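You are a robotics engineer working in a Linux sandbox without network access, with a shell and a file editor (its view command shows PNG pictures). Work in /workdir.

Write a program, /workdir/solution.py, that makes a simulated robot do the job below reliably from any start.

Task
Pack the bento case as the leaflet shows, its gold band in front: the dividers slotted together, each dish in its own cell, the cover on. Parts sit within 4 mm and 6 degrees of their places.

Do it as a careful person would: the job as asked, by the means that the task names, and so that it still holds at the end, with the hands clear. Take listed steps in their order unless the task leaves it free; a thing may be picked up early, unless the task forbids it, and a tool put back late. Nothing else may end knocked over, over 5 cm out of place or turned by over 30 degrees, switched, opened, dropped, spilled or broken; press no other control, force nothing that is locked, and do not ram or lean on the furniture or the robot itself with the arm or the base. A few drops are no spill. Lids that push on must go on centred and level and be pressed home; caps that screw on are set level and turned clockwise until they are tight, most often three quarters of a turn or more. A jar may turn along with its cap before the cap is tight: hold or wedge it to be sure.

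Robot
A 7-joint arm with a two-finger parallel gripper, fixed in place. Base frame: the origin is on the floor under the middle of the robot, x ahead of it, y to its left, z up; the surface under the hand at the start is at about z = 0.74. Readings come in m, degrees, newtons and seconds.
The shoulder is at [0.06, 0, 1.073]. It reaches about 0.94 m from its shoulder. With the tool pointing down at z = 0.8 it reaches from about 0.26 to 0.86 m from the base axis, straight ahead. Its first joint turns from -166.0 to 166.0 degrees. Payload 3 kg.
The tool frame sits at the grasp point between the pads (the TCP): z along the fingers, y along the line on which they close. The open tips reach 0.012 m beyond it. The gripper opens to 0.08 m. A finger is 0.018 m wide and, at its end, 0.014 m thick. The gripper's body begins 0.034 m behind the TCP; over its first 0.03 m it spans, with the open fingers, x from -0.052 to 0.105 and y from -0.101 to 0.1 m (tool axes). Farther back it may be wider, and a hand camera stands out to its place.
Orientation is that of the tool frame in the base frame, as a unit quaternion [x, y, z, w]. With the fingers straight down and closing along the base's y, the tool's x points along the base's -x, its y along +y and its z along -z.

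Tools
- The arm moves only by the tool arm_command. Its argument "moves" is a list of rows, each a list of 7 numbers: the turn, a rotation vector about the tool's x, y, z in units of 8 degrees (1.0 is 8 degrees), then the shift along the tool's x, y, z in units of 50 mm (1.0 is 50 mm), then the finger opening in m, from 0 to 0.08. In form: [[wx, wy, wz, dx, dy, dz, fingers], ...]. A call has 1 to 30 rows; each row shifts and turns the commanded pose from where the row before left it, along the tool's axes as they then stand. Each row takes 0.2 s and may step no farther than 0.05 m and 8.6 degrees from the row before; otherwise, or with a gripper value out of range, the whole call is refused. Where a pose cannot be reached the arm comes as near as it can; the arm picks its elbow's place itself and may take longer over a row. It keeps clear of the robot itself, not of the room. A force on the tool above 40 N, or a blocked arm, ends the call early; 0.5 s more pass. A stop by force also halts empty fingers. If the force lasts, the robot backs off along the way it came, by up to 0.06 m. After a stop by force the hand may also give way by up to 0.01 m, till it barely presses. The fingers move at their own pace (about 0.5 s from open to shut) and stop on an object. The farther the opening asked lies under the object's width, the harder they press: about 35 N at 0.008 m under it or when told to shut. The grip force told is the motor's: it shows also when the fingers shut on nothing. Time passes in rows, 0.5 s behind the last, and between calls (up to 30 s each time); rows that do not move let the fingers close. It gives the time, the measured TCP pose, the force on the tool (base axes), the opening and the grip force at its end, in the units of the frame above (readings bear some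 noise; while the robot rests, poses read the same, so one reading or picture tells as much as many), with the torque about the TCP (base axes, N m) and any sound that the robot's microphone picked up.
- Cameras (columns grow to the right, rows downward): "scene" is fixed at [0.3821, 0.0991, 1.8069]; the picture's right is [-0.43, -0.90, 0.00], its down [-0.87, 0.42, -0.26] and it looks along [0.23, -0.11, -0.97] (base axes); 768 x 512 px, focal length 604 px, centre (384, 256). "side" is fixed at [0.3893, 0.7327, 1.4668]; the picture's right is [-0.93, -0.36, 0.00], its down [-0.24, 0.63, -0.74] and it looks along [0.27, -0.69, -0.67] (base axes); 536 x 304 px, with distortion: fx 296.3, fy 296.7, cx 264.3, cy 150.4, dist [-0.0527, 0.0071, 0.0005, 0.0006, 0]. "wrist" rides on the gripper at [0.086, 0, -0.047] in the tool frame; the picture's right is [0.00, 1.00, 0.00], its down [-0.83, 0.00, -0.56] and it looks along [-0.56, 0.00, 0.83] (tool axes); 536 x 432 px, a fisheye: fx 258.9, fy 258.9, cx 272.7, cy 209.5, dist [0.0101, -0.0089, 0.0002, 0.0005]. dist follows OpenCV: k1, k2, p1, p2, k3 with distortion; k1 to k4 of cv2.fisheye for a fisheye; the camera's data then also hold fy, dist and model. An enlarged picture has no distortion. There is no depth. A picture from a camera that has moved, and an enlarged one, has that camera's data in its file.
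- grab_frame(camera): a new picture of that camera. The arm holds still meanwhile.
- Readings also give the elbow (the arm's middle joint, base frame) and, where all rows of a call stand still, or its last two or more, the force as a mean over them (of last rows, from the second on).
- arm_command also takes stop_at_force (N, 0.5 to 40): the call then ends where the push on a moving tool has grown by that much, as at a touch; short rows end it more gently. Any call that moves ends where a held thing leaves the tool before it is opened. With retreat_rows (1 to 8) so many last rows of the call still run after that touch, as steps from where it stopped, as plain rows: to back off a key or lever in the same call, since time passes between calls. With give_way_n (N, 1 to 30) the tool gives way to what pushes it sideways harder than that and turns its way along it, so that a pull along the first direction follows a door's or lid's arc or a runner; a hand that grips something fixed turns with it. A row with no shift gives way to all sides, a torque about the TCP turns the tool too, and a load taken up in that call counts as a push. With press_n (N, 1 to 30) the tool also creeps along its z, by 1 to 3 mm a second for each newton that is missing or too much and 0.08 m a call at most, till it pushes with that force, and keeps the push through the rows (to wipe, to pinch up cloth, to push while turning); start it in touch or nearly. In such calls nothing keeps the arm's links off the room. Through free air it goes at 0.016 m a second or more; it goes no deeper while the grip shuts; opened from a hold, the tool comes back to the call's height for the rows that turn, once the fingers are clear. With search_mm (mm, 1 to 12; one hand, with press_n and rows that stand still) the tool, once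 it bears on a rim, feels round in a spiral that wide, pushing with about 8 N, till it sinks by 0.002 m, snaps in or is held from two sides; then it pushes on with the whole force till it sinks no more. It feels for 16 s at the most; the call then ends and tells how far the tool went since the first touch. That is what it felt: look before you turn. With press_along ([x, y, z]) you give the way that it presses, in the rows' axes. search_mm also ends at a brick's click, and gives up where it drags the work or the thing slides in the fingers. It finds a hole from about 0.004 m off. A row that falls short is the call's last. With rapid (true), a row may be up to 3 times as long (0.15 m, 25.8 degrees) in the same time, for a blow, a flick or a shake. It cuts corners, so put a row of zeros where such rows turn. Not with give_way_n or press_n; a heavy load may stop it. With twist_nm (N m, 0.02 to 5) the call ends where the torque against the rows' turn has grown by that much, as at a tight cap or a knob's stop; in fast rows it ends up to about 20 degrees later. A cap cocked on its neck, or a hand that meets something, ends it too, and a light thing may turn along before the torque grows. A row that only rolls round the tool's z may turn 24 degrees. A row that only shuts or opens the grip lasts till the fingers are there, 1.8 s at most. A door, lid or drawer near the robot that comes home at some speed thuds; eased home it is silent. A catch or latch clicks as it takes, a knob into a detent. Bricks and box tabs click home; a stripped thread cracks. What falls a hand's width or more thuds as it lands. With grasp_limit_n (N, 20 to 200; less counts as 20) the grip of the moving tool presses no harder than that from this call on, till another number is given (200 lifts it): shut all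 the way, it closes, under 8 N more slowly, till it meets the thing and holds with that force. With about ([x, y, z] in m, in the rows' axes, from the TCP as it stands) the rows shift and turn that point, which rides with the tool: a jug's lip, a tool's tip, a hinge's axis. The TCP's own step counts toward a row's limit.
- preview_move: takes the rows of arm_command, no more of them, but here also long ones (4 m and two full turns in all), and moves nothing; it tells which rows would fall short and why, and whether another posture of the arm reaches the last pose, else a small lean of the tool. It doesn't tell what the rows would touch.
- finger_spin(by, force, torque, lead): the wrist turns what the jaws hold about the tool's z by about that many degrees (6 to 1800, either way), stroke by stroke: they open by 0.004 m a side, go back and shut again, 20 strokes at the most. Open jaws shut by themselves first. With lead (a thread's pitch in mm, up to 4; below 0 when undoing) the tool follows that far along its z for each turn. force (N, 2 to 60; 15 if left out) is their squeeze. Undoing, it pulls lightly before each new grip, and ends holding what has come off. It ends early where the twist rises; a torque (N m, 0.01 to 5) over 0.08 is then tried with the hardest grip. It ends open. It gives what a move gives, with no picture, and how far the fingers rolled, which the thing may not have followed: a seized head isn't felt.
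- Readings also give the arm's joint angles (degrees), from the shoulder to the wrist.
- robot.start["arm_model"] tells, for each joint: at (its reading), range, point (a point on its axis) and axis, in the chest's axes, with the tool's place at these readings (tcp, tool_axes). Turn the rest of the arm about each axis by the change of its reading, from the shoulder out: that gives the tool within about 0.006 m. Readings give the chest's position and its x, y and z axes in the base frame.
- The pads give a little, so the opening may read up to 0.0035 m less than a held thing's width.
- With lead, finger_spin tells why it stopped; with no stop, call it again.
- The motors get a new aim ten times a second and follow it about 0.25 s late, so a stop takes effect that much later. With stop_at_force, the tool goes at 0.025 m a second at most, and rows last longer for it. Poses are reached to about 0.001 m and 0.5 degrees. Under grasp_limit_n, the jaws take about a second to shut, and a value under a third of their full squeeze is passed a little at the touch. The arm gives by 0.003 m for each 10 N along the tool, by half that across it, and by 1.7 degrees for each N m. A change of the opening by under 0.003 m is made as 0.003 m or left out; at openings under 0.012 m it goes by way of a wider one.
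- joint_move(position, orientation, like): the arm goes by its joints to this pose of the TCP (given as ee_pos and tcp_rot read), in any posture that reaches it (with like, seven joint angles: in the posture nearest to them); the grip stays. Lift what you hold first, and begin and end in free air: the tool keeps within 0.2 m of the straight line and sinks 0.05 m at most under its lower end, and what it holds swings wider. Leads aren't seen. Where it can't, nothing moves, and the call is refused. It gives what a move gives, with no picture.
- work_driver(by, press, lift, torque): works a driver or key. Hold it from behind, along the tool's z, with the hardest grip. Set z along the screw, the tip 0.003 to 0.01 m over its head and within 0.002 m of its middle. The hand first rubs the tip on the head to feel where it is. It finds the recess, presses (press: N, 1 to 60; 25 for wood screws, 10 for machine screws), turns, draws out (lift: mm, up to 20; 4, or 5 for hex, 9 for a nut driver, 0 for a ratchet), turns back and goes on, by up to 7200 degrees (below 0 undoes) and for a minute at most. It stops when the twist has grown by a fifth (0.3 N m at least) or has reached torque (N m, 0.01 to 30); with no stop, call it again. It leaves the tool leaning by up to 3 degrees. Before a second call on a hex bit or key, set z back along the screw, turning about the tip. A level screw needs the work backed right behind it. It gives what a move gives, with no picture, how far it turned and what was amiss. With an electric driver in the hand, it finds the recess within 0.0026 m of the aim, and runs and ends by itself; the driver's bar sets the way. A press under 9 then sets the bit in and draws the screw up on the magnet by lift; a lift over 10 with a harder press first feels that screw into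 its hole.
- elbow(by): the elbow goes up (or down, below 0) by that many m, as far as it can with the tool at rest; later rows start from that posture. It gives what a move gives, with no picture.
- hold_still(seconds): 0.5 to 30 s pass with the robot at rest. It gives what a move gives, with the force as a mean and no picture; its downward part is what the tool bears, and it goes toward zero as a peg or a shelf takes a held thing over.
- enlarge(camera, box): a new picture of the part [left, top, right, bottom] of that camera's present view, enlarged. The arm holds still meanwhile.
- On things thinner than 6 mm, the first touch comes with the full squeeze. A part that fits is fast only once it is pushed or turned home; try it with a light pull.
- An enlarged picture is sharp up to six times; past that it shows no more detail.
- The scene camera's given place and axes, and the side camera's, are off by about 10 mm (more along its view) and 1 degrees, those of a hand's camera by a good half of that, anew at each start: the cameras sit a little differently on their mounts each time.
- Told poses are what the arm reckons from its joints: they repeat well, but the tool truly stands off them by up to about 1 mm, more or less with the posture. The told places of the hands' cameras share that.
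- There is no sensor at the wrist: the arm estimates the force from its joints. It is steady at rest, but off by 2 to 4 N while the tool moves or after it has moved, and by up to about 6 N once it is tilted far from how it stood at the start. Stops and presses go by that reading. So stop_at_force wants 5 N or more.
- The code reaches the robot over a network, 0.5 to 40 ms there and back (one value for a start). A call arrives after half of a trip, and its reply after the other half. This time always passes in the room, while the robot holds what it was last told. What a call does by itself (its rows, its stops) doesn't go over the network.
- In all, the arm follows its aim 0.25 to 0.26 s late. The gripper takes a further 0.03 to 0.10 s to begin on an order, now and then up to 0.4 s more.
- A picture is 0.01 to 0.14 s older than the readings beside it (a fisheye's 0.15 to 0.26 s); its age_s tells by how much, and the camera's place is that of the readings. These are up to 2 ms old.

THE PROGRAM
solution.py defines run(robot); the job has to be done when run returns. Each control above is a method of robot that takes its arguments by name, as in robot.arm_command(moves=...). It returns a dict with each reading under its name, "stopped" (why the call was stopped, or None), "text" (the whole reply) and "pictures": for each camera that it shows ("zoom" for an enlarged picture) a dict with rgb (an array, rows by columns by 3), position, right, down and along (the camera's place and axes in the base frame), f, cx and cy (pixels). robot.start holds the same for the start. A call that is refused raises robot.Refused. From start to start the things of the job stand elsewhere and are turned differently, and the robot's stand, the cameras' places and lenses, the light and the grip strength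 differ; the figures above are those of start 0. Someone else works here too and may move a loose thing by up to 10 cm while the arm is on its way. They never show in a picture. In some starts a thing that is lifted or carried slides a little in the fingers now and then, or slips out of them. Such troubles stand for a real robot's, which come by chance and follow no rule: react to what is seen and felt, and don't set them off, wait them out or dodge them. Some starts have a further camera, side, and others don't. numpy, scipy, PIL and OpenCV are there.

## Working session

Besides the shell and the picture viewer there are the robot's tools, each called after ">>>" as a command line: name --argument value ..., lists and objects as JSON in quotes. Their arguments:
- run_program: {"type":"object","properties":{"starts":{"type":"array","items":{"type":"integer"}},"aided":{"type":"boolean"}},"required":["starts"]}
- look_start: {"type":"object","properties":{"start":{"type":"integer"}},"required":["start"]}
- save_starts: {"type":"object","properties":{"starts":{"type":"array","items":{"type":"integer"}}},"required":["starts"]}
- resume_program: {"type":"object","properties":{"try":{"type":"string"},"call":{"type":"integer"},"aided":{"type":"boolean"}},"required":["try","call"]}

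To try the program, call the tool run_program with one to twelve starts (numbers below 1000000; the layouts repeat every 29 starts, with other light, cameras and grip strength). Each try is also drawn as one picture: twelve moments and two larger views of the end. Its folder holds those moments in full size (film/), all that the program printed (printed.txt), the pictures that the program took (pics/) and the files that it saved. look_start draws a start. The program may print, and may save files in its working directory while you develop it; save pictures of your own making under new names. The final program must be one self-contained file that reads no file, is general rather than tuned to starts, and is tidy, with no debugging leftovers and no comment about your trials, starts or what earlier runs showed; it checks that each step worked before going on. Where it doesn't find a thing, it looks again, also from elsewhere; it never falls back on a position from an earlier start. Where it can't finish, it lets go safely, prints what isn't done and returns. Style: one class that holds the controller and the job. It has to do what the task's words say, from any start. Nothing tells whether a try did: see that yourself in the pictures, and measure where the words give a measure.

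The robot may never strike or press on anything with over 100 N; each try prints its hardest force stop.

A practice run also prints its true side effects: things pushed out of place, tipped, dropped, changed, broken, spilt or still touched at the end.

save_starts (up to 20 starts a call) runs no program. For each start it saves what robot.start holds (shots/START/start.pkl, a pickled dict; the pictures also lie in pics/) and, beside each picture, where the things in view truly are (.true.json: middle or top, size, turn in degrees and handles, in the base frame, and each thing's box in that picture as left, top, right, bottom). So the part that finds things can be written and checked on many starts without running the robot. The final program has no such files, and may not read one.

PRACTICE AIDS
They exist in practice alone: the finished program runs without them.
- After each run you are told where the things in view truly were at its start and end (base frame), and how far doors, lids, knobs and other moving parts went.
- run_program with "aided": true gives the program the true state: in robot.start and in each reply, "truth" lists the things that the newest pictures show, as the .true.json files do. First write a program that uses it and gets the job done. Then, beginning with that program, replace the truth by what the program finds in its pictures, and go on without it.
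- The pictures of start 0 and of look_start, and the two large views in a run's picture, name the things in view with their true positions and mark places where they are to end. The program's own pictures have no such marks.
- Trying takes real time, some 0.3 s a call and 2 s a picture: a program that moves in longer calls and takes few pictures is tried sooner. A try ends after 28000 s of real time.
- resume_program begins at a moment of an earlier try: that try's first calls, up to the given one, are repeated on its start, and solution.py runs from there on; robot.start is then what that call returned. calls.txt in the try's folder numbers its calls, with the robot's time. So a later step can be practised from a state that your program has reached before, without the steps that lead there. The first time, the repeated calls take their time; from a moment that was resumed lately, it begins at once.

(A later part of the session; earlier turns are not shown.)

```bash
cd /workdir && ls && cat mk.sh && wc -l src/*.py && cat src/a_geom.py src/a_parts.py
```

```text
dev
mk.sh
pics
runs
shots
solution.py
src
start0
tmp
#!/bin/bash
cd /workdir; cat src/a_*.py src/[b-z]_*.py dev/hook.py dev/$1.py > solution.py; python -c "import ast;ast.parse(open('solution.py').read())"
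  355 src/a_geom.py
   65 src/a_parts.py
   75 src/a_parts2.py
   66 src/a_parts2b.py
   75 src/a_parts3.py
  271 src/b_robot.py
  128 src/c_dividers.py
  169 src/d_dishes.py
   81 src/d_fallen.py
   99 src/e_cover.py
 1384 total
"""Packs the bento case: four dividers, nine dishes and the cover."""
import math
from contextlib import suppress
from itertools import product
from types import SimpleNamespace

import cv2
import numpy as np
from scipy.ndimage import map_coordinates, maximum_filter
from scipy.optimize import minimize
from scipy.spatial.transform import Rotation

DEG = math.pi / 180
X, Y, Z = np.eye(3)

# The arm (m).
SHOULDER = np.array([0.06, 0.0, 1.073])
WRIST_BACK, WRIST_ASIDE = 0.207, 0.088   # from the TCP to the wrist's centre
STRETCH = 0.706                          # shoulder to wrist with the elbow still bent
TURN_RANGE = (-105 * DEG, 190 * DEG)     # of the hand against the arm's own bearing
TIP = 0.012                              # the finger tips reach this far beyond the TCP
HAND_OUTLINE = np.array([(x, side * y, -0.034) for x, y in ((0.105, 0.03), (0.028, 0.1), (-0.028, 0.1), (-0.052, 0.025))
                         for side in (-1, 1)])
FINGER_OUTLINE = np.array([(x, y, 0) for x in (-0.009, 0, 0.009) for y in (-0.043, -0.03, 0.03, 0.043)])   # open round a dish
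TABLE = 0.74
CARRY = 0.15                             # the TCP's height over the table on its ways

# The case. Its frame lies in the middle of the walls' top, the gold band on the -y side.
CASE_TOP, CASE_DEPTH = 0.032, 0.024
CASE_OUTER, CASE_INNER = (0.0968, 0.0893), (0.0892, 0.0817)
WALL = (0.093, 0.0855)
SLOTS = (0.03033, 0.02783)
BAND = 0.024


# ---------------------------------------------------------------- geometry

def pose(place=(0, 0, 0), yaw=0.0):
    """A level 4x4 pose."""
    c, s = math.cos(yaw), math.sin(yaw)
    return np.array([[c, -s, 0, place[0]], [s, c, 0, place[1]], [0, 0, 1, place[2]], [0, 0, 0, 1.0]])


def nudge(six):
    """The pose made of a shift and a rotation vector."""
    out = np.eye(4)
    out[:3, :3], out[:3, 3] = cv2.Rodrigues(np.array(six[3:6], float))[0], six[:3]
    return out


def six_of(frame):
    return np.r_[frame[:3, 3], Rotation.from_matrix(frame[:3, :3]).as_rotvec()]


def apply(frame, points):
    return np.asarray(points) @ frame[:3, :3].T + frame[:3, 3]


def inv(frame):
    return np.linalg.inv(frame)


def shifted(frame, by):
    return pose(by) @ frame


def at_height(frame, z):
    return shifted(frame, (z - frame[2, 3]) * Z)


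def at_least(frame, z):
    return at_height(frame, max(frame[2, 3], z))


def yaw_of(frame):
    return math.atan2(-frame[0, 1], frame[1, 1])


def wrap(angle, period=2 * math.pi):
    return (angle + period / 2) % period - period / 2


def gap(a, b):
    """The level distance between two poses."""
    return math.hypot(*(a[:2, 3] - b[:2, 3]))


def bearing(place):
    return math.atan2(place[1] - SHOULDER[1], place[0] - SHOULDER[0])


def hand(place, heading, lean=0.0):
    """The tool pointing down, its camera looking along heading, its fingers leaning that way."""
    return pose(place, heading) @ nudge([0, 0, 0, 0, math.pi - lean, 0])


def wrist_turn(tool):
    """The hand's heading against the arm's bearing, within the last joint's range."""
    middle = sum(TURN_RANGE) / 2
    return middle + wrap(yaw_of(tool) - bearing(tool[:3, 3]) - middle)


def reachable(tool, margin=0.0):
    axis = tool[:3, 2]
    arm = tool[:3, 3] - WRIST_BACK * axis - SHOULDER
    along = arm @ axis
    stretch = math.hypot(along, np.linalg.norm(arm - along * axis) - WRIST_ASIDE)
    return stretch < STRETCH - margin and TURN_RANGE[0] < wrist_turn(tool) < TURN_RANGE[1]


def between(start, end, shares):
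    """Poses on the straight way from start to end; the wrist turns the way that its range allows."""
    yaws = [bearing(t[:3, 3]) + wrist_turn(t) for t in (start, end)]
    first, last = (pose(yaw=-yaw)[:3, :3] @ t[:3, :3] for yaw, t in zip(yaws, (start, end)))
    tilt = Rotation.from_matrix(first.T @ last).as_rotvec()
    way = []
    for share in shares:
        step = pose(start[:3, 3] + share * (end[:3, 3] - start[:3, 3]), yaws[0] + share * (yaws[1] - yaws[0]))
        step[:3, :3] = step[:3, :3] @ first @ Rotation.from_rotvec(share * tilt).as_matrix()
        way.append(step)
    return way


def within_reach(start, end):
    """The poses to go by; where the straight way would leave the arm's reach, it bends toward the shoulder."""
    middle = between(start, end, [0.5])[0]
    inward = -pose(yaw=bearing(middle[:3, 3]))[:3, 0]
    for bend in np.arange(0, 0.15, 0.02):
        way = [start, shifted(middle, bend * inward), end] if bend else [start, end]
        if all(reachable(tool) for leg in zip(way, way[1:]) for tool in between(*leg, np.linspace(0.1, 0.9, 7))):
            return way
    return [start, end]


def solve(residuals, start, spread, scale):
    """Robust least squares; each unknown is drawn toward zero with the given spread."""
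    x, spread = np.array(start, float), np.asarray(spread, float)
    for _ in range(4):
        r = residuals(x)
        slope = np.stack([(residuals(x + 1e-6 * e) - r) / 1e-6 for e in np.eye(len(x))], 1)
        weighted = slope.T / (1 + (r / scale) ** 2)
        x -= np.linalg.solve(weighted @ slope + np.diag(spread ** -2), weighted @ r + x / spread ** 2)
    return x


# ---------------------------------------------------------------- pictures

def camera_of(picture):
    """The camera's pose as the robot tells it."""
    u, _, vt = np.linalg.svd(np.array([picture['right'], picture['down'], picture['along']], float).T)
    frame = pose(picture['position'])
    frame[:3, :3] = u @ vt
    return frame


def view_of(picture, white=(1.0, 1.0, 1.0)):
    """An enlarged (hence undistorted) picture with its colour cast taken out."""
    rgb = cv2.GaussianBlur(picture['rgb'].astype(np.float32), (0, 0), 0.7) / np.float32(white)
    told = camera_of(picture)
    return SimpleNamespace(rgb=rgb, told=told, camera=told, f=picture['f'], blockers=[],
                           centre=np.array([picture['cx'], picture['cy']]) - 0.5)


def project(view, points):
    local = (points - view.camera[:3, 3]) @ view.camera[:3, :3]
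    return view.centre + view.f * local[..., :2] / np.maximum(local[..., 2:], 1e-3)


def sample(image, pixels):
    """The picture's values at these places, NaN outside of it."""
    pixels = np.clip(pixels, -9, 9999).astype(np.float32)
    grid = pixels.reshape(-1, pixels.shape[-2], 2)
    values = cv2.remap(image, grid[..., 0], grid[..., 1], cv2.INTER_LINEAR, borderValue=(np.nan,) * 3)
    return values.reshape(pixels.shape[:-1] + image.shape[2:])


def visible(view, points):
    """Which points lie in the picture and not behind one of its blockers (pose, half sizes)."""
    pixels = project(view, points)
    seen = ((pixels > 3) & (pixels < np.array(view.rgb.shape[1::-1]) - 4)).all(-1)
    for frame, half in view.blockers:
        eye = apply(inv(frame), view.camera[:3, 3])
        ray = apply(inv(frame), points) - eye + 1e-12
        a, b = (-np.array(half) - eye) / ray, (np.array(half) - eye) / ray
        enter, leave = np.minimum(a, b).max(-1), np.maximum(a, b).min(-1)
        seen &= ~((enter < leave) & (enter < 1) & (leave > 0))
    return seen


def plan_view(view, frame, half, step):
    """The picture laid onto the frame's xy plane, and the point that each of its cells shows."""
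    ticks = np.arange(-round(half / step), round(half / step) + 1) * step
    points = apply(frame, np.stack([*np.meshgrid(ticks, ticks), np.zeros((len(ticks),) * 2)], -1))
    shrink = step * view.f / np.linalg.norm(frame[:3, 3] - view.camera[:3, 3])
    rgb = cv2.GaussianBlur(view.rgb, (0, 0), 0.4 * shrink) if shrink > 1.5 else view.rgb
    return sample(rgb, project(view, points)), points


def aim_point(view, z):
    """Where the middle of the picture meets the level z."""
    ray = view.camera[:3, :3] @ np.r_[(np.array(view.rgb.shape[1::-1]) / 2 - view.centre) / view.f, 1]
    return view.camera[:3, 3] + ray * (z - view.camera[2, 3]) / min(ray[2], -0.3)


def line(start, end, normal, count):
    """Edge samples: rows of point, tangent and outward normal."""
    start, end = np.array(start, float), np.array(end, float)
    points = start + np.linspace(0, 1, count)[:, None] * (end - start)
    return np.hstack([points, np.tile(np.r_[(end - start) / np.linalg.norm(end - start), normal], (count, 1))])


def circle(radius, z, sign=1, count=60):
    angles = np.arange(count) * 2 * math.pi / count
    out = np.stack([np.cos(angles), np.sin(angles), np.zeros(count)], 1)
    return np.hstack([radius * out + z * Z, np.cross(Z, out), sign * out])


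def find_edges(view, frame, outline, mix, reach):
    """Finds the outline's edges in the picture, at most reach pixels from where the frame puts them.

    mix weighs the colours into a value that falls outward; with None any change of colour counts.
    """
    edges = outline(apply(inv(frame), view.camera[:3, 3]))
    edges = edges[visible(view, apply(frame, edges[:, :3]))]
    if not len(edges):
        return SimpleNamespace(points=np.zeros((0, 3)), pixels=np.zeros((0, 2)), across=np.zeros((0, 2)), sought=0)
    pixels, ahead, outside = (project(view, apply(frame, edges[:, :3] + 1e-4 * d))
                              for d in (0, edges[:, 3:6], edges[:, 6:9]))
    across = (ahead - pixels)[:, ::-1] * [-1, 1]
    across *= (np.where((across * (outside - pixels)).sum(1) < 0, -1, 1) / np.linalg.norm(across, axis=1))[:, None]
    along = across[:, ::-1] * [-1, 1]
    ticks = np.arange(-reach - 1.5, reach + 1.6, 0.5)
    strip = pixels[:, None] + ticks[:, None] * across[:, None]
    profile = np.mean([sample(view.rgb, strip + k * along[:, None]) for k in (-2, -1, 0, 1, 2)], 0)
    fall = np.nan_to_num(profile[:, :-4] - profile[:, 4:])
    fall = np.linalg.norm(fall, axis=2) if mix is None else fall @ np.float32(mix)
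    best = (fall * np.exp(-0.3 * (ticks[2:-2] / reach) ** 2))[:, 1:-1].argmax(1) + 1
    before, peak, after = (fall[np.arange(len(fall)), best + k] for k in (-1, 0, 1))
    offset = ticks[2:-2][best] + np.clip(0.25 * (after - before) / np.maximum(2 * peak - before - after, 1e-3), -1, 1)
    good = peak > max(3.0, 0.15 * np.percentile(peak, 80))
    return SimpleNamespace(points=edges[good, :3], pixels=(pixels + offset[:, None] * across)[good],
                           across=across[good], sought=len(edges))


def misfit(view, frame, found):
    return ((project(view, apply(frame, found.points)) - found.pixels) * found.across).sum(1)


def fit(views, guess, outline, mix, spread, reaches):
    """Moves a thing's pose until its outline lies on the pictures' edges.

    Gives the pose and the share of the outline that the pictures bear out.
    """
    x = np.zeros(6)
    for reach in reaches:
        found = [find_edges(view, guess @ nudge(x), outline, mix, reach) for view in views]

        def residuals(six):
            return np.concatenate([misfit(v, guess @ nudge(six), f) for v, f in zip(views, found)])

        x = solve(residuals, x, spread, max(0.5, reach / 5))
    return guess @ nudge(x), np.sum(np.abs(residuals(x)) < 1.0) / max(20, sum(f.sought for f in found))


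def chroma(rgb):
    rgb = np.nan_to_num(np.asarray(rgb, np.float32)) + 2
    return rgb / rgb.sum(-1, keepdims=True)


def likeness(rgb, colour, tolerance):
    """1 where the picture has that colour, however bright, falling to 0 beyond the tolerance."""
    return np.clip(1.6 - np.linalg.norm(chroma(rgb) - chroma(colour), axis=-1) / tolerance, 0, 1)


def correlate(image, kernel):
    return cv2.filter2D(np.nan_to_num(image), -1, np.float32(kernel / kernel.sum()), borderType=cv2.BORDER_CONSTANT)


# ---------------------------------------------------------------- the case

RED = (1, -1, 0)


def case_rim(eye):
    """The outer top edges of those red walls that stand out against the table as seen from eye."""
    edges = [np.zeros((0, 9))]
    for axis, (out, along) in enumerate(((X, Y), (Y, X))):
        for side in (out, -out):
            wall, end = side * CASE_OUTER[axis], along * (CASE_INNER[1 - axis] - 0.004)
            if (eye - wall) @ side < 0.003:
                edge = line(wall - end, wall + end, side, 40)
                edges.append(edge[np.abs(edge[:, 0]) > BAND + 0.004])
    return np.vstack(edges)


def case_outline(eye):
    """The rim and the walls' inner top edges."""
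    edges = [case_rim(eye)]
    for axis, (out, along) in enumerate(((X, Y), (Y, X))):
        for side in (out, -out):
            lip, end = side * CASE_INNER[axis], along * (CASE_INNER[1 - axis] - 0.004)
            edge = line(lip - end, lip + end, -side, 34)
            edges.append(edge[np.abs(np.abs(edge[:, :3] @ along) - SLOTS[1 - axis]) > 0.006])
    return np.vstack(edges)


def spot_case(view, table):
    """The best match for the red frame anywhere in the picture, and its score (1 is perfect)."""
    step = 0.003
    rgb, points = plan_view(view, pose(aim_point(view, table + CASE_TOP)), 0.6, step)
    red = np.clip(((rgb[..., 0] - rgb[..., 1:].max(-1)) / (rgb[..., 0] + 15) - 0.2) * 5, 0, 1)
    grid = np.stack([*np.meshgrid(*[np.arange(-55, 56) * step] * 2), np.zeros((111, 111))], -1)
    best = (-1.0, None)
    for yaw in np.arange(0, 180, 3) * DEG:
        beyond = (np.abs(apply(pose(yaw=-yaw), grid)[..., :2]) - CASE_OUTER).max(-1)
        score = correlate(red, np.abs(beyond + 0.004) < 0.004) - correlate(red, np.abs(beyond - 0.012) < 0.004)
        if score.max() > best[0]:
            best = (score.max(), pose(points.reshape(-1, 3)[score.argmax()], yaw))
    return best[1], best[0]


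def facing_band(view, case):
    """The case's pose turned by quarters so that the gold band lies on its -y side."""
    points = np.array([[(x, -y, 0) for x in np.linspace(-0.018, 0.018, 15)] for y in np.arange(0.08, 0.104, 0.0005)])
    turned = [case @ pose(yaw=k * math.pi / 2) for k in range(4)]
    rgbs = [np.nan_to_num(sample(view.rgb, project(view, apply(frame, points)))) for frame in turned]
    return turned[np.argmax([(rgb[..., 1] - rgb[..., 2]).mean(1).max() for rgb in rgbs])]


def calibrate(views, case):
    """Finds together how the camera sits on its mount and where the case stands, and how well that fits."""
    spread = np.r_[[0.012] * 3, [DEG] * 3, 0.1, 0.1, 0.002, 1e-4, 1e-4, 1.0]
    x = np.zeros(12)

    def placed(twelve):
        for view in views:
            view.camera = view.told @ nudge(twelve[:6])
        return case @ nudge(twelve[6:])

    def residuals(twelve):
        frame = placed(twelve)
        return np.concatenate([misfit(view, frame, f) for view, f in zip(views, found)])

    found, guess = [], placed(x)
    for view in views:
        own = fit([view], guess, case_rim, RED, [0.02, 0.02, 0.015, 1e-3, 1e-3, 0.1], (28, 14, 6, 3))[0]
        found.append(find_edges(view, own, case_rim, RED, 2))
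    for scale in (10, 3, 1):
        x = solve(residuals, x, spread, scale)
    for reach in (4, 2.5):
        found = [find_edges(view, placed(x), case_outline, RED, reach) for view in views]
        x = solve(residuals, x, spread, 0.7)
    frame = placed(x)
    support = min(np.sum(np.abs(misfit(v, frame, f)) < 1.3) / max(40, f.sought) for v, f in zip(views, found))
    return nudge(x[:6]), frame, support


# ---------------------------------------------------------------- the dividers

# A divider's frame lies in the middle of its top, x along it.
DIVIDER_TOP, DIVIDER_HEIGHT, DIVIDER_HALF = 0.033, 0.024, 0.002
DIVIDER_LENGTH = {'green': 0.185, 'pale': 0.170}
CHAMFER = (0.0015, 0.003)
DIVIDER_COLOUR = {'green': (102, 127, 66), 'pale': (169, 146, 112)}
YELLOWISH = (0, 1, -1)


def divider_outline(kind, reach=(-1.0, 1.0)):
    """The edges of a divider that stand out against what lies behind it, as far as their x lies within reach."""
    end = DIVIDER_LENGTH[kind] / 2

    def outline(eye):
        edges = []
        for side in (-1, 1):
            if side * eye[1] < DIVIDER_HALF + 0.01 * eye[2]:
                top = line((0.003 - end, side * DIVIDER_HALF, 0), (end - 0.003, side * DIVIDER_HALF, 0), side * Y, 90)
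                edges.append(top[np.abs(np.abs(top[:, 0]) - SLOTS[0]) > 0.006])
            slope = (end - side * eye[0]) / eye[2]
            x, z = (end - CHAMFER[0], 0) if slope > 0.5 else (end, -CHAMFER[1])
            z = z if slope > 0 else CHAMFER[1] - DIVIDER_HEIGHT
            edges.append(line((side * x, -0.0007, z), (side * x, 0.0007, z), side * X, 8))
        edges = np.vstack(edges)
        return edges[(edges[:, 0] > reach[0]) & (edges[:, 0] < reach[1])]

    return outline


def fit_divider(view, kind, guess, reach):
    """Fits a divider whose height is known: its sides as far as reach, and its near end, which may have slid."""
    end, glow = DIVIDER_LENGTH[kind] / 2, view.rgb @ np.float32(YELLOWISH)
    for _ in range(2):
        guess, support = fit([view], guess, divider_outline(kind, (0.002 - end, reach)), YELLOWISH,
                             [1e-5, 0.003, 1e-5, 1e-5, 1e-5, 0.03], (16, 6, 2))
        middle = apply(guess, line((0.004 - end, 0, 0), (0.03 - end, 0, 0), Y, 20)[:, :3])
        level = np.nan_to_num(np.percentile(sample(glow, project(view, middle)), 70))
        flat = SimpleNamespace(**{**vars(view), 'rgb': np.minimum(glow, 0.6 * level)[..., None]})
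        guess, tip = fit([flat], guess, divider_outline(kind, (-1, 0.002 - end)), (1,), [0.02] + [1e-5] * 5, (60, 10, 3))
    return guess if support > 0.5 and tip > 0.2 else None


def spot_dividers(view, table, kind, half=0.3):
    """Upright dividers of that kind in the picture as (score, pose), the best first."""
    step, end = 0.0015, DIVIDER_LENGTH[kind] / 2
    rgb, points = plan_view(view, pose(aim_point(view, table + DIVIDER_TOP)), half, step)
    light = np.nan_to_num(rgb[..., 1] - rgb[..., 2]) / np.percentile(view.rgb[..., 1], 80)
    glow = np.float32(likeness(rgb, DIVIDER_COLOUR[kind], 0.06) * light)
    ridge = np.clip(2 * glow / np.maximum(cv2.dilate(glow, np.ones((11, 11))), 0.12) - 0.8, 0, 1)
    grid = np.stack([*np.meshgrid(*[np.arange(-70, 71) * step] * 2), np.zeros((141, 141))], -1)
    yaws, scores = np.arange(0, 180, 2) * DEG, []
    for yaw in yaws:
        along, across = np.abs(apply(pose(yaw=-yaw), grid)[..., :2]).transpose(2, 0, 1)
        middle, flanks = ((along < end) * np.exp(-((across - d) / 0.0015) ** 2) for d in (0, 0.011))
        kernel = middle / middle.sum() - flanks / flanks.sum()
        scores.append(cv2.filter2D(np.float32(ridge), -1, np.float32(kernel), borderType=cv2.BORDER_CONSTANT))
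    score, turn, found = np.max(scores, 0), np.argmax(scores, 0), []
    while score.max() > 0.4:
        cell = np.unravel_index(score.argmax(), score.shape)
        found.append((score[cell], pose(points[cell], yaws[turn[cell]])))
        score[(np.abs(apply(inv(found[-1][1]), points)[..., :2]) < (2 * end, 0.015)).all(-1)] = 0
    return found
```

```bash
cd /workdir && cat src/b_robot.py src/c_dividers.py
```

```text
class BentoPacker:
    """The controller and the job."""

    class Slipped(Exception):
        """The held thing has left the fingers."""

    def __init__(self, robot):
        self.robot = robot
        self.reading = self.at_rest = robot.start
        self.aim, self.aim_is_rough = self.tool(), True
        self.opening, self.holding = 0.08, False
        self.lens = robot.start['pictures']['wrist']
        self.on_tool = inv(self.aim) @ camera_of(self.lens)
        self.mount = np.eye(4)
        self.white = np.ones(3)
        self.table = TABLE
        self.case = self.rack = self.tray = None
        self.dishes = {}

    # ------------------------------------------------------------ moving

    def tool(self):
        frame = pose(self.reading['ee_pos'])
        frame[:3, :3] = Rotation.from_quat(self.reading['tcp_rot']).as_matrix()
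        return frame

    def command(self, rows, **options):
        self.reading = self.robot.arm_command(moves=[[*map(float, row), self.opening] for row in rows], **options)
        if self.holding and self.reading['grip_width'] < 0.001:
            self.holding, self.aim, self.aim_is_rough = False, self.tool(), True
            self.note('SLIPPED', self.aim[:3, 3])
            raise self.Slipped
        return not self.reading['stopped'] and 'out of reach' not in self.reading['text']

    def move(self, *targets, pace=0.04, **options):
        """Goes through the poses by straight ways, at most pace a row. False if it was stopped or fell short."""
        way = [self.aim]
        for target in targets:
            probe = between(way[-1], target, (0.0, 0.01))
            rate = six_of(inv(probe[0]) @ probe[1]) * 100
            count = math.ceil(max(np.linalg.norm(rate[:3]) / pace, np.linalg.norm(rate[3:]) / (8 * DEG)) - 1e-3)
            shares = np.r_[np.arange(0.5, count) / count, 1] if count > 1 else np.ones(count)
            way += between(way[-1], target, shares)
        steps = [six_of(inv(a) @ b) for a, b in zip(way, way[1:])]
        rows = [np.r_[step[3:] / (8 * DEG), step[:3] / 0.05] for step in steps]
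        through = all(self.command(rows[k:k + 30], **options) for k in range(0, len(rows), 30))
        self.aim = way[-1] if through else self.tool()
        self.aim_is_rough |= not through
        off = six_of(inv(way[-1]) @ self.tool())
        return through and np.linalg.norm(off[:3]) < 0.004 and np.linalg.norm(off[3:]) < 2 * DEG

    def settle(self):
        """Lets the arm come to rest, so that a picture and the readings agree."""
        if self.reading is not self.at_rest:
            self.at_rest = self.reading = self.robot.hold_still(seconds=1.0)

    def lower(self, target, force=12):
        """Goes slowly down to the pose unless something is in the way; gives the height that is left."""
        for _ in range(2):
            if self.move(target, pace=0.005, stop_at_force=force):
                break
        return self.tool()[2, 3] - target[2, 3]

    def grasp(self, width, slack):
        """Shuts the fingers; True if they now hold something of that width."""
        self.opening = 0.0
        self.command([np.zeros(6)] * 2)
        self.holding = abs(self.reading['grip_width'] - width) < slack
        self.note('grasp' if self.holding else 'MISSED', self.reading['grip_width'] * 1e3, self.reading['finger_force'])
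        return self.holding

    def release(self, opening):
        """Opens the fingers and draws them up."""
        self.opening, self.holding, self.aim_is_rough = opening, False, True
        self.command([np.zeros(6)] * 2)
        self.move(shifted(self.aim, 0.028 * Z), pace=0.015)

    def unfold(self, target):
        """Goes to the pose by the joints, which makes the aim exact; an empty arm takes its elbow straight up."""
        upright = [bearing(target[:3, 3]) / DEG, 5.0, 0.0, 125.0, 0.0, 50.0, -wrist_turn(target) / DEG]
        try:
            self.reading = self.robot.joint_move(position=target[:3, 3].tolist(),
                                                 orientation=Rotation.from_matrix(target[:3, :3]).as_quat().tolist(),
                                                 like=list(self.reading['joint angles']) if self.holding else upright)
            self.aim, self.aim_is_rough = target, False
        except self.robot.Refused:
            self.note('REFUSED')
            self.move(target)

    def travel(self, target, clear=CARRY, **options):
        """Goes up to the height clear over the table, across, and down to the pose."""
        if self.aim_is_rough or (abs(self.reading['joint angles'][2]) > 25 and not self.holding):
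            self.move(at_least(self.aim, self.table + clear))
            self.unfold(self.aim)
            self.note('SYNC', self.reading['joint angles'])
        for z in self.table + clear + np.array([0, 0.05]):
            self.move(*within_reach(at_least(self.aim, z), at_least(target, z)), target, **options)
            if not self.reading['stopped']:
                return
        raise RuntimeError('something is in the way of the arm')

    # ------------------------------------------------------------ looking

    def snap(self, field=35 * DEG):
        """An enlarged picture from the wrist, field to each side; the hand's own parts are marked as blockers."""
        self.settle()
        middle = np.array([self.lens['cx'], self.lens['cy']])
        half = min(self.lens['f'] * field, *middle, *(self.lens['rgb'].shape[1::-1] - middle))
        box = np.r_[middle - half, middle + half]
        view = view_of(self.robot.enlarge(camera='wrist', box=[int(v) for v in box])['pictures']['zoom'], self.white)
        view.camera = view.told @ self.mount
        view.tool = view.told @ inv(self.on_tool)
        half = self.reading['grip_width'] / 2
        view.blockers = [(view.tool @ pose((0, 0, -0.06)), (0.028, 0.11, 0.026))]
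        for side in (-1, 1):
            view.blockers += [(view.tool @ pose((0, side * (half + 0.007), 0)), (0.012, 0.010, 0.015)),
                              (view.tool @ pose((0, side * (half + 0.02), -0.022)), (0.012, 0.014, 0.014))]
        return view

    def viewpoint(self, place, distance, pitch, heading=None):
        """The tool's pose from which the camera looks at the place, as steeply as pitch if the arm reaches."""
        heading = bearing(place) if heading is None else heading
        slant = math.acos(self.on_tool[2, 2])
        for tilt in np.arange(pitch, 60 * DEG, 2 * DEG):
            tool = hand((0, 0, 0), heading, tilt - slant)
            tool = shifted(tool, place - apply(tool @ self.on_tool @ self.mount, distance * Z))
            if reachable(tool, 0.01):
                break
        return tool

    def look(self, place, distance, pitch, heading=None, field=35 * DEG):
        self.travel(self.viewpoint(place, distance, pitch, heading))
        return self.snap(field)

    def search(self, hint):
        """Wide pictures, one by one: of the hint, then of the table round the case."""
        ahead, far = bearing(self.case[:3, 3]), gap(self.case, pose(SHOULDER))
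        yield self.look(hint, 0.36, 22 * DEG)
        for swing, more in ((30, 0.05), (-30, 0.05), (0, -0.1), (50, -0.05), (-50, -0.05)):
            place = apply(pose(SHOULDER * X, ahead + swing * DEG), (far + more, 0, self.case[2, 3]))
            yield self.look(place, 0.38, 25 * DEG)

    def row(self):
        """The case's pose, turned by quarters so that its y points away from the robot."""
        away = bearing(self.case[:3, 3]) - math.pi / 2
        return pose(self.case[:3, 3], away + wrap(yaw_of(self.case) - away, math.pi / 2))

    def beside_case(self, left):
        """A place so far to the robot's left of the case."""
        return apply(self.row(), (-left, 0.02, 0))

    # ------------------------------------------------------------ the case

    def rough_case(self):
        """The case's pose in the scene camera's or the wrist's picture, or None."""
        rows, columns = self.robot.start['pictures']['scene']['rgb'].shape[:2]
        scene = view_of(self.robot.enlarge(camera='scene', box=[0, 0, columns, rows])['pictures']['zoom'])
        case, score = max((spot_case(view, self.table) for view in (scene, self.snap())), key=lambda match: match[1])
        self.note('rough case', score, case[:3, 3])
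        return case if score > 0.45 else None

    def calibrate_on(self, rough):
        """Views the case from all round to learn its pose, the light's colour and the camera's mount."""
        self.unfold(self.viewpoint(rough[:3, 3], 0.32, 25 * DEG))
        table = self.snap().rgb[:150].reshape(-1, 3) * self.white
        tint = np.median(table[table.max(1) < 250], 0)
        self.white = tint / tint.mean()
        views = [self.snap()]
        case = facing_band(views[0], spot_case(views[0], self.table)[0])
        for turn, pitch, distance in ((0, 44, 0.25), (-70, 14, 0.22), (0, 4, 0.22), (60, 30, 0.24), (120, 14, 0.22)):
            views.append(self.look(case[:3, 3], distance, pitch * DEG, bearing(case[:3, 3]) + turn * DEG))
        mount, case, support = calibrate(views, at_height(case, self.table + CASE_TOP))
        self.note('calibrated', support, six_of(mount) * [1e3, 1e3, 1e3, 57.3, 57.3, 57.3], case[:3, 3], yaw_of(case) / DEG)
        if support > 0.5:
            self.mount, self.case, self.table = mount, facing_band(views[3], case), case[2, 3] - CASE_TOP
        return support > 0.5

    def survey_case(self):
        """Searches for the case, from several places if need be, and calibrates the wrist camera on it."""
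        for swing in (None, 0, 45, -40, 20):
            if swing is not None:
                self.unfold(hand(apply(pose(SHOULDER * X, swing * DEG), (0.42, 0, self.table + 0.32)), swing * DEG))
            rough = self.rough_case()
            if rough is not None and self.calibrate_on(rough):
                return
        raise RuntimeError('the case is not to be seen')

    def case_is_at(self, case):
        """Notes the case's new pose; the dishes in it have gone along."""
        case = pose(np.r_[case[:2, 3], self.case[2, 3]], yaw_of(case))
        self.dishes.update({name: case @ inv(self.case) @ dish for name, dish in self.dishes.items() if self.in_case(dish[:3, 3])})
        self.case = case

    def sight_case(self, view):
        """Measures the case in this picture; False if it no longer stands there."""
        cups = [(shifted(dish, -0.0175 * Z), (0.022, 0.022, 0.0225)) for dish in self.dishes.values()]
        view = SimpleNamespace(**{**vars(view), 'blockers': view.blockers + cups})
        case, support = fit([view], self.case, case_outline, RED, [0.004, 0.004, 0.002, 0.002, 0.002, 0.03], (14, 6, 2))
        self.note('sight case', support, (six_of(inv(self.case) @ case) * 1e3)[[0, 1, 2, 5]])
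        if support > 0.5:
            self.case_is_at(case)
        return support > 0.5

    def find_case(self):
        """Finds the case again after it was moved."""
        for view in self.search(self.case[:3, 3]):
            case, score = spot_case(view, self.table)
            if score > 0.45:
                self.case_is_at(pose(case[:3, 3], yaw_of(self.case) + wrap(yaw_of(case) - yaw_of(self.case), math.pi)))
                if self.sight_case(self.look(case[:3, 3], 0.24, 20 * DEG)):
                    return
        raise RuntimeError('the case is not to be seen')

    def over_case(self, place):
        """Carries the tool high over this pose in the case's frame, wherever the case now stands."""
        for _ in range(3):
            self.travel(at_height(self.case @ place, self.table + CARRY))
            if self.sight_case(self.snap(42 * DEG)):
                return
            self.find_case()
        raise RuntimeError('the case does not stay in sight')

    def view_case(self, pitch):
        """A picture of the whole case, in which its pose is measured anew."""
        for _ in range(3):
            view = self.look(self.case[:3, 3], 0.27, pitch)
            if self.sight_case(view):
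                return view
            self.find_case()
        raise RuntimeError('the case does not stay in sight')

    def slide_case(self, goal, side):
        """Takes the case by its near (side -1) or far (1) wall and slides it over the table: first the turn, then the shift."""
        start, turn = self.case, wrap(yaw_of(goal) - yaw_of(self.case))
        wall = WALL[int(abs(math.cos(yaw_of(self.row()) - yaw_of(start))) > 0.5)]
        grip = inv(start) @ self.row() @ hand((0, side * wall, 0.003), 0 if turn > 20 * DEG else math.pi)
        self.opening = 0.024
        self.travel(shifted(start @ grip, 0.025 * Z))
        if self.lower(start @ grip) < 0.004 and self.grasp(CASE_OUTER[0] - CASE_INNER[0], 0.003):
            turning = [start @ pose(yaw=angle) for angle in np.linspace(0, turn, 2 + int(abs(turn) / (4 * DEG)))[1:]]
            with suppress(self.Slipped):
                self.move(*[case @ grip for case in (*turning, goal)], pace=0.015)
            self.case = pose(np.r_[(self.aim @ inv(grip))[:2, 3], start[2, 3]], yaw_of(self.aim @ inv(grip)))
        self.release(0.024)
        self.opening = 0.08
        self.view_case(15 * DEG)

    def set_out_case(self):
        """Finds the case. If its band is not in front, draws it out of the row, turns it and pushes it back."""
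        self.tag = 'cal'
        self.survey_case()
        home = self.row()
        self.tag = 'turn'
        for _ in range(14):
            turn = wrap(yaw_of(home) - yaw_of(self.case) + 45 * DEG) - 45 * DEG   # a half turn goes clockwise, away from the cover
            out = gap(self.case, home)
            if abs(turn) < 15 * DEG and out < 0.01:
                return
            if abs(turn) < 15 * DEG:
                next_out = 0.1 if out > 0.13 else 0.0
            elif out < 0.18:
                next_out, turn = 0.1 if out < 0.07 else 0.2, 0.0
            else:
                next_out, turn = 0.2, np.clip(turn, -95 * DEG, 95 * DEG)
            self.slide_case(pose(apply(home, -next_out * Y), yaw_of(self.case) + turn), 1 if min(out, next_out) > 0.07 else -1)
        raise RuntimeError('the case does not turn')

    def note(self, *what):
        print(f"[{self.reading['clock']:.0f}]", *[np.round(np.array(w, float), 4 if np.abs(w).max() < 1 else 2).tolist() if not isinstance(w, str) else w for w in what])
    # ------------------------------------------------------------ the dividers

    def divider_grip(self, divider, least=0.01):
        """The most central, upright grip on the divider's top that the arm reaches, at least so far from its middle."""
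        grips = [(shift / 0.01 + lean / 2.5, divider @ hand((-shift, 0, 0.003 + lean * 1e-4), 0, lean * DEG))
                 for shift in np.arange(least, 0.071, 0.002) for lean in range(6)]
        return min(((cost + 99 * (not reachable(grip, 0.003)), grip) for cost, grip in grips), key=lambda g: g[0])[1]

    def grip_divider(self, kind, divider):
        """Takes a divider by its middle and gives its pose in the hand, or None.

        If the middle is out of reach or the hand is barred there, it is first drawn nearer along its rack.
        """
        barred = False
        for _ in range(4):
            self.opening = 0.013
            above = shifted(self.divider_grip(divider), 0.045 * Z)
            self.travel(shifted(above, 0.027 * Z))
            divider = fit_divider(self.snap(42 * DEG), kind, divider, 1.0) if self.lower(above) < 0.004 else None
            if divider is None:
                return None
            self.rack = divider[:3, 3]
            grip = self.divider_grip(divider, 0.056 if barred else 0.01)
            self.note('divider', divider[:3, 3], (six_of(inv(divider) @ grip) * 1e3)[0], math.asin(grip[2, 0]) / DEG)
            self.move(shifted(grip, 0.035 * Z))
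            barred = self.lower(grip) > 0.004
            if barred:
                self.release(0.013)
                continue
            self.settle()
            held = inv(self.tool()) @ divider
            if not self.grasp(2 * DIVIDER_HALF, 0.0022):
                self.release(0.013)
                return None
            too_far = -inv(held)[0, 3] - 0.01
            if too_far < 0.005:
                self.move(shifted(grip, 0.02 * Z), pace=0.01)
                return held
            drawn = divider @ pose(-(too_far + 0.004) * X)
            self.move(*[shifted(d @ inv(divider) @ grip, up * Z) for d, up in ((divider, 0.002), (drawn, 0.002), (drawn, 0))], pace=0.008)
            self.release(0.013)
            divider = drawn
        return None

    def take_divider(self, kind):
        """Looks for a divider of that kind and takes it; gives its pose in the hand."""
        for view in self.search(self.rack):
            for divider in [divider for _, divider in spot_dividers(view, self.table, kind) if gap(divider, self.case) > 0.12][:2]:
                away = bearing(divider[:3, 3])
                held = self.grip_divider(kind, pose(divider[:3, 3], away + wrap(yaw_of(divider) - away, math.pi)))
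                if held is not None:
                    return held
        raise RuntimeError(f'no {kind} divider could be taken')

    def level_divider(self, held, slot):
        """Presses the held divider onto the wall that runs along it, which levels it; gives its new pose in the hand."""
        place = (math.copysign(WALL[0], slot[0, 3]), 0, 0) if slot[0, 3] else (0, -WALL[1], 0)
        rest = self.case @ pose(place, yaw_of(slot)) @ pose(DIVIDER_HEIGHT * Z)
        self.move(shifted(self.aim, 0.015 * Z), pace=0.005)
        self.travel(shifted(rest, 0.02 * Z) @ inv(held), clear=0.085, pace=0.02)
        self.move(shifted(rest, -0.006 * Z) @ inv(held), pace=0.003, stop_at_force=25)
        sunk = rest[2, 3] - (self.tool() @ held)[2, 3]
        self.note('level', sunk * 1e3)
        held = inv(self.tool()) @ shifted(self.tool() @ held, sunk * Z)
        self.move(shifted(self.aim, 0.01 * Z), pace=0.005)
        return held

    def push_divider(self, held, seat):
        """Lowers the divider, swaying it until both ends have entered, and pushes it home. False if it stays up."""
        hold = pose(DIVIDER_HEIGHT * Z) @ inv(held)
        self.move(seat @ pose(-0.002 * Z) @ hold, pace=0.003, stop_at_force=15)
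        sway = np.interp(np.arange(1, 31), (0, 3, 10, 18, 26, 30), (0, 0.0025, -0.003, 0.0035, -0.0035, 0))
        if self.move(*[seat @ pose((0, y, -0.002 - 0.00025 * k)) @ hold for k, y in enumerate(sway)], stop_at_force=15):
            self.lower(seat @ pose(-0.0015 * Z) @ inv(held))
        proud = (self.tool() @ held)[2, 3] - seat[2, 3]
        self.note('PROUD', proud * 1e3)
        return proud < 0.005

    def slot_divider(self, kind, held, slot):
        """Brings the held divider into its slots, measuring it against the case just above them."""
        self.over_case(slot @ inv(held))
        for aside in (0, 0, 0.0008, -0.0008, 0, 0.0015, -0.0015):
            self.travel(self.case @ slot @ pose((DIVIDER_HEIGHT + 0.012) * Z) @ inv(held), clear=0.07, pace=0.025)
            view = self.snap(42 * DEG)
            divider = fit_divider(view, kind, view.tool @ held, inv(held)[0, 3] - 0.012)
            if divider is not None:
                view.blockers.append((divider @ pose(-0.012 * Z), (0.096, 0.004, 0.014)))
                self.note('held', (six_of(inv(view.tool @ held) @ divider) * 1e3)[[0, 1, 5]])
                held = inv(view.tool) @ divider
            if not self.sight_case(view):
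                self.over_case(slot @ inv(held))
            elif self.push_divider(held, self.case @ slot @ pose(aside * Y)):
                self.release(0.014)
                return
            else:
                held = self.level_divider(held, slot)
        raise RuntimeError(f'a {kind} divider does not go into its slots')

    def divider_at(self, kind, slot):
        """The pose of the divider that stands in these slots, seen from aside to tell its height; None if there is none."""
        self.over_case(slot @ hand((0, math.copysign(0.08, -slot[:2, 3] @ slot[:2, 1]), 0), 0))
        seat = self.case @ slot @ pose((DIVIDER_TOP - CASE_TOP) * Z)
        divider, support = fit([self.snap(42 * DEG)], seat, divider_outline(kind), YELLOWISH,
                               [1e-5, 1e-5, 0.01, 1e-5, 0.1, 1e-5], (8, 4, 2))
        self.note('SEATED', support, [(divider - seat)[2] @ (x, 0, 0, 1) * 1e3 for x in (-0.085, 0.085)])
        return divider if support > 0.5 else None

    def place_divider(self, kind, slot):
        standing = None
        for _ in range(4):
            with suppress(self.Slipped):
                held = self.take_divider(kind) if standing is None else self.grip_divider(kind, standing)
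                if held is not None:
                    self.slot_divider(kind, held, slot)
            standing = self.divider_at(kind, slot)
            if standing is not None and standing[2, 3] + 0.085 * abs(standing[2, 0]) < self.table + DIVIDER_TOP + 0.003:
                return
        raise RuntimeError(f'a {kind} divider does not stay in its slots')

    def fit_dividers(self):
        self.rack = self.beside_case(0.38)
        for kind, offset in (('green', SLOTS[1]), ('green', -SLOTS[1]), ('pale', -SLOTS[0]), ('pale', SLOTS[0])):
            self.tag = kind
            slot = pose((0, offset, 0)) if kind == 'green' else pose((offset, 0, 0), math.pi / 2)
            if math.cos(yaw_of(self.case @ slot) - bearing(self.case[:3, 3]) - 45 * DEG) < 0:
                slot = slot @ pose(yaw=math.pi)
            self.place_divider(kind, slot)
```

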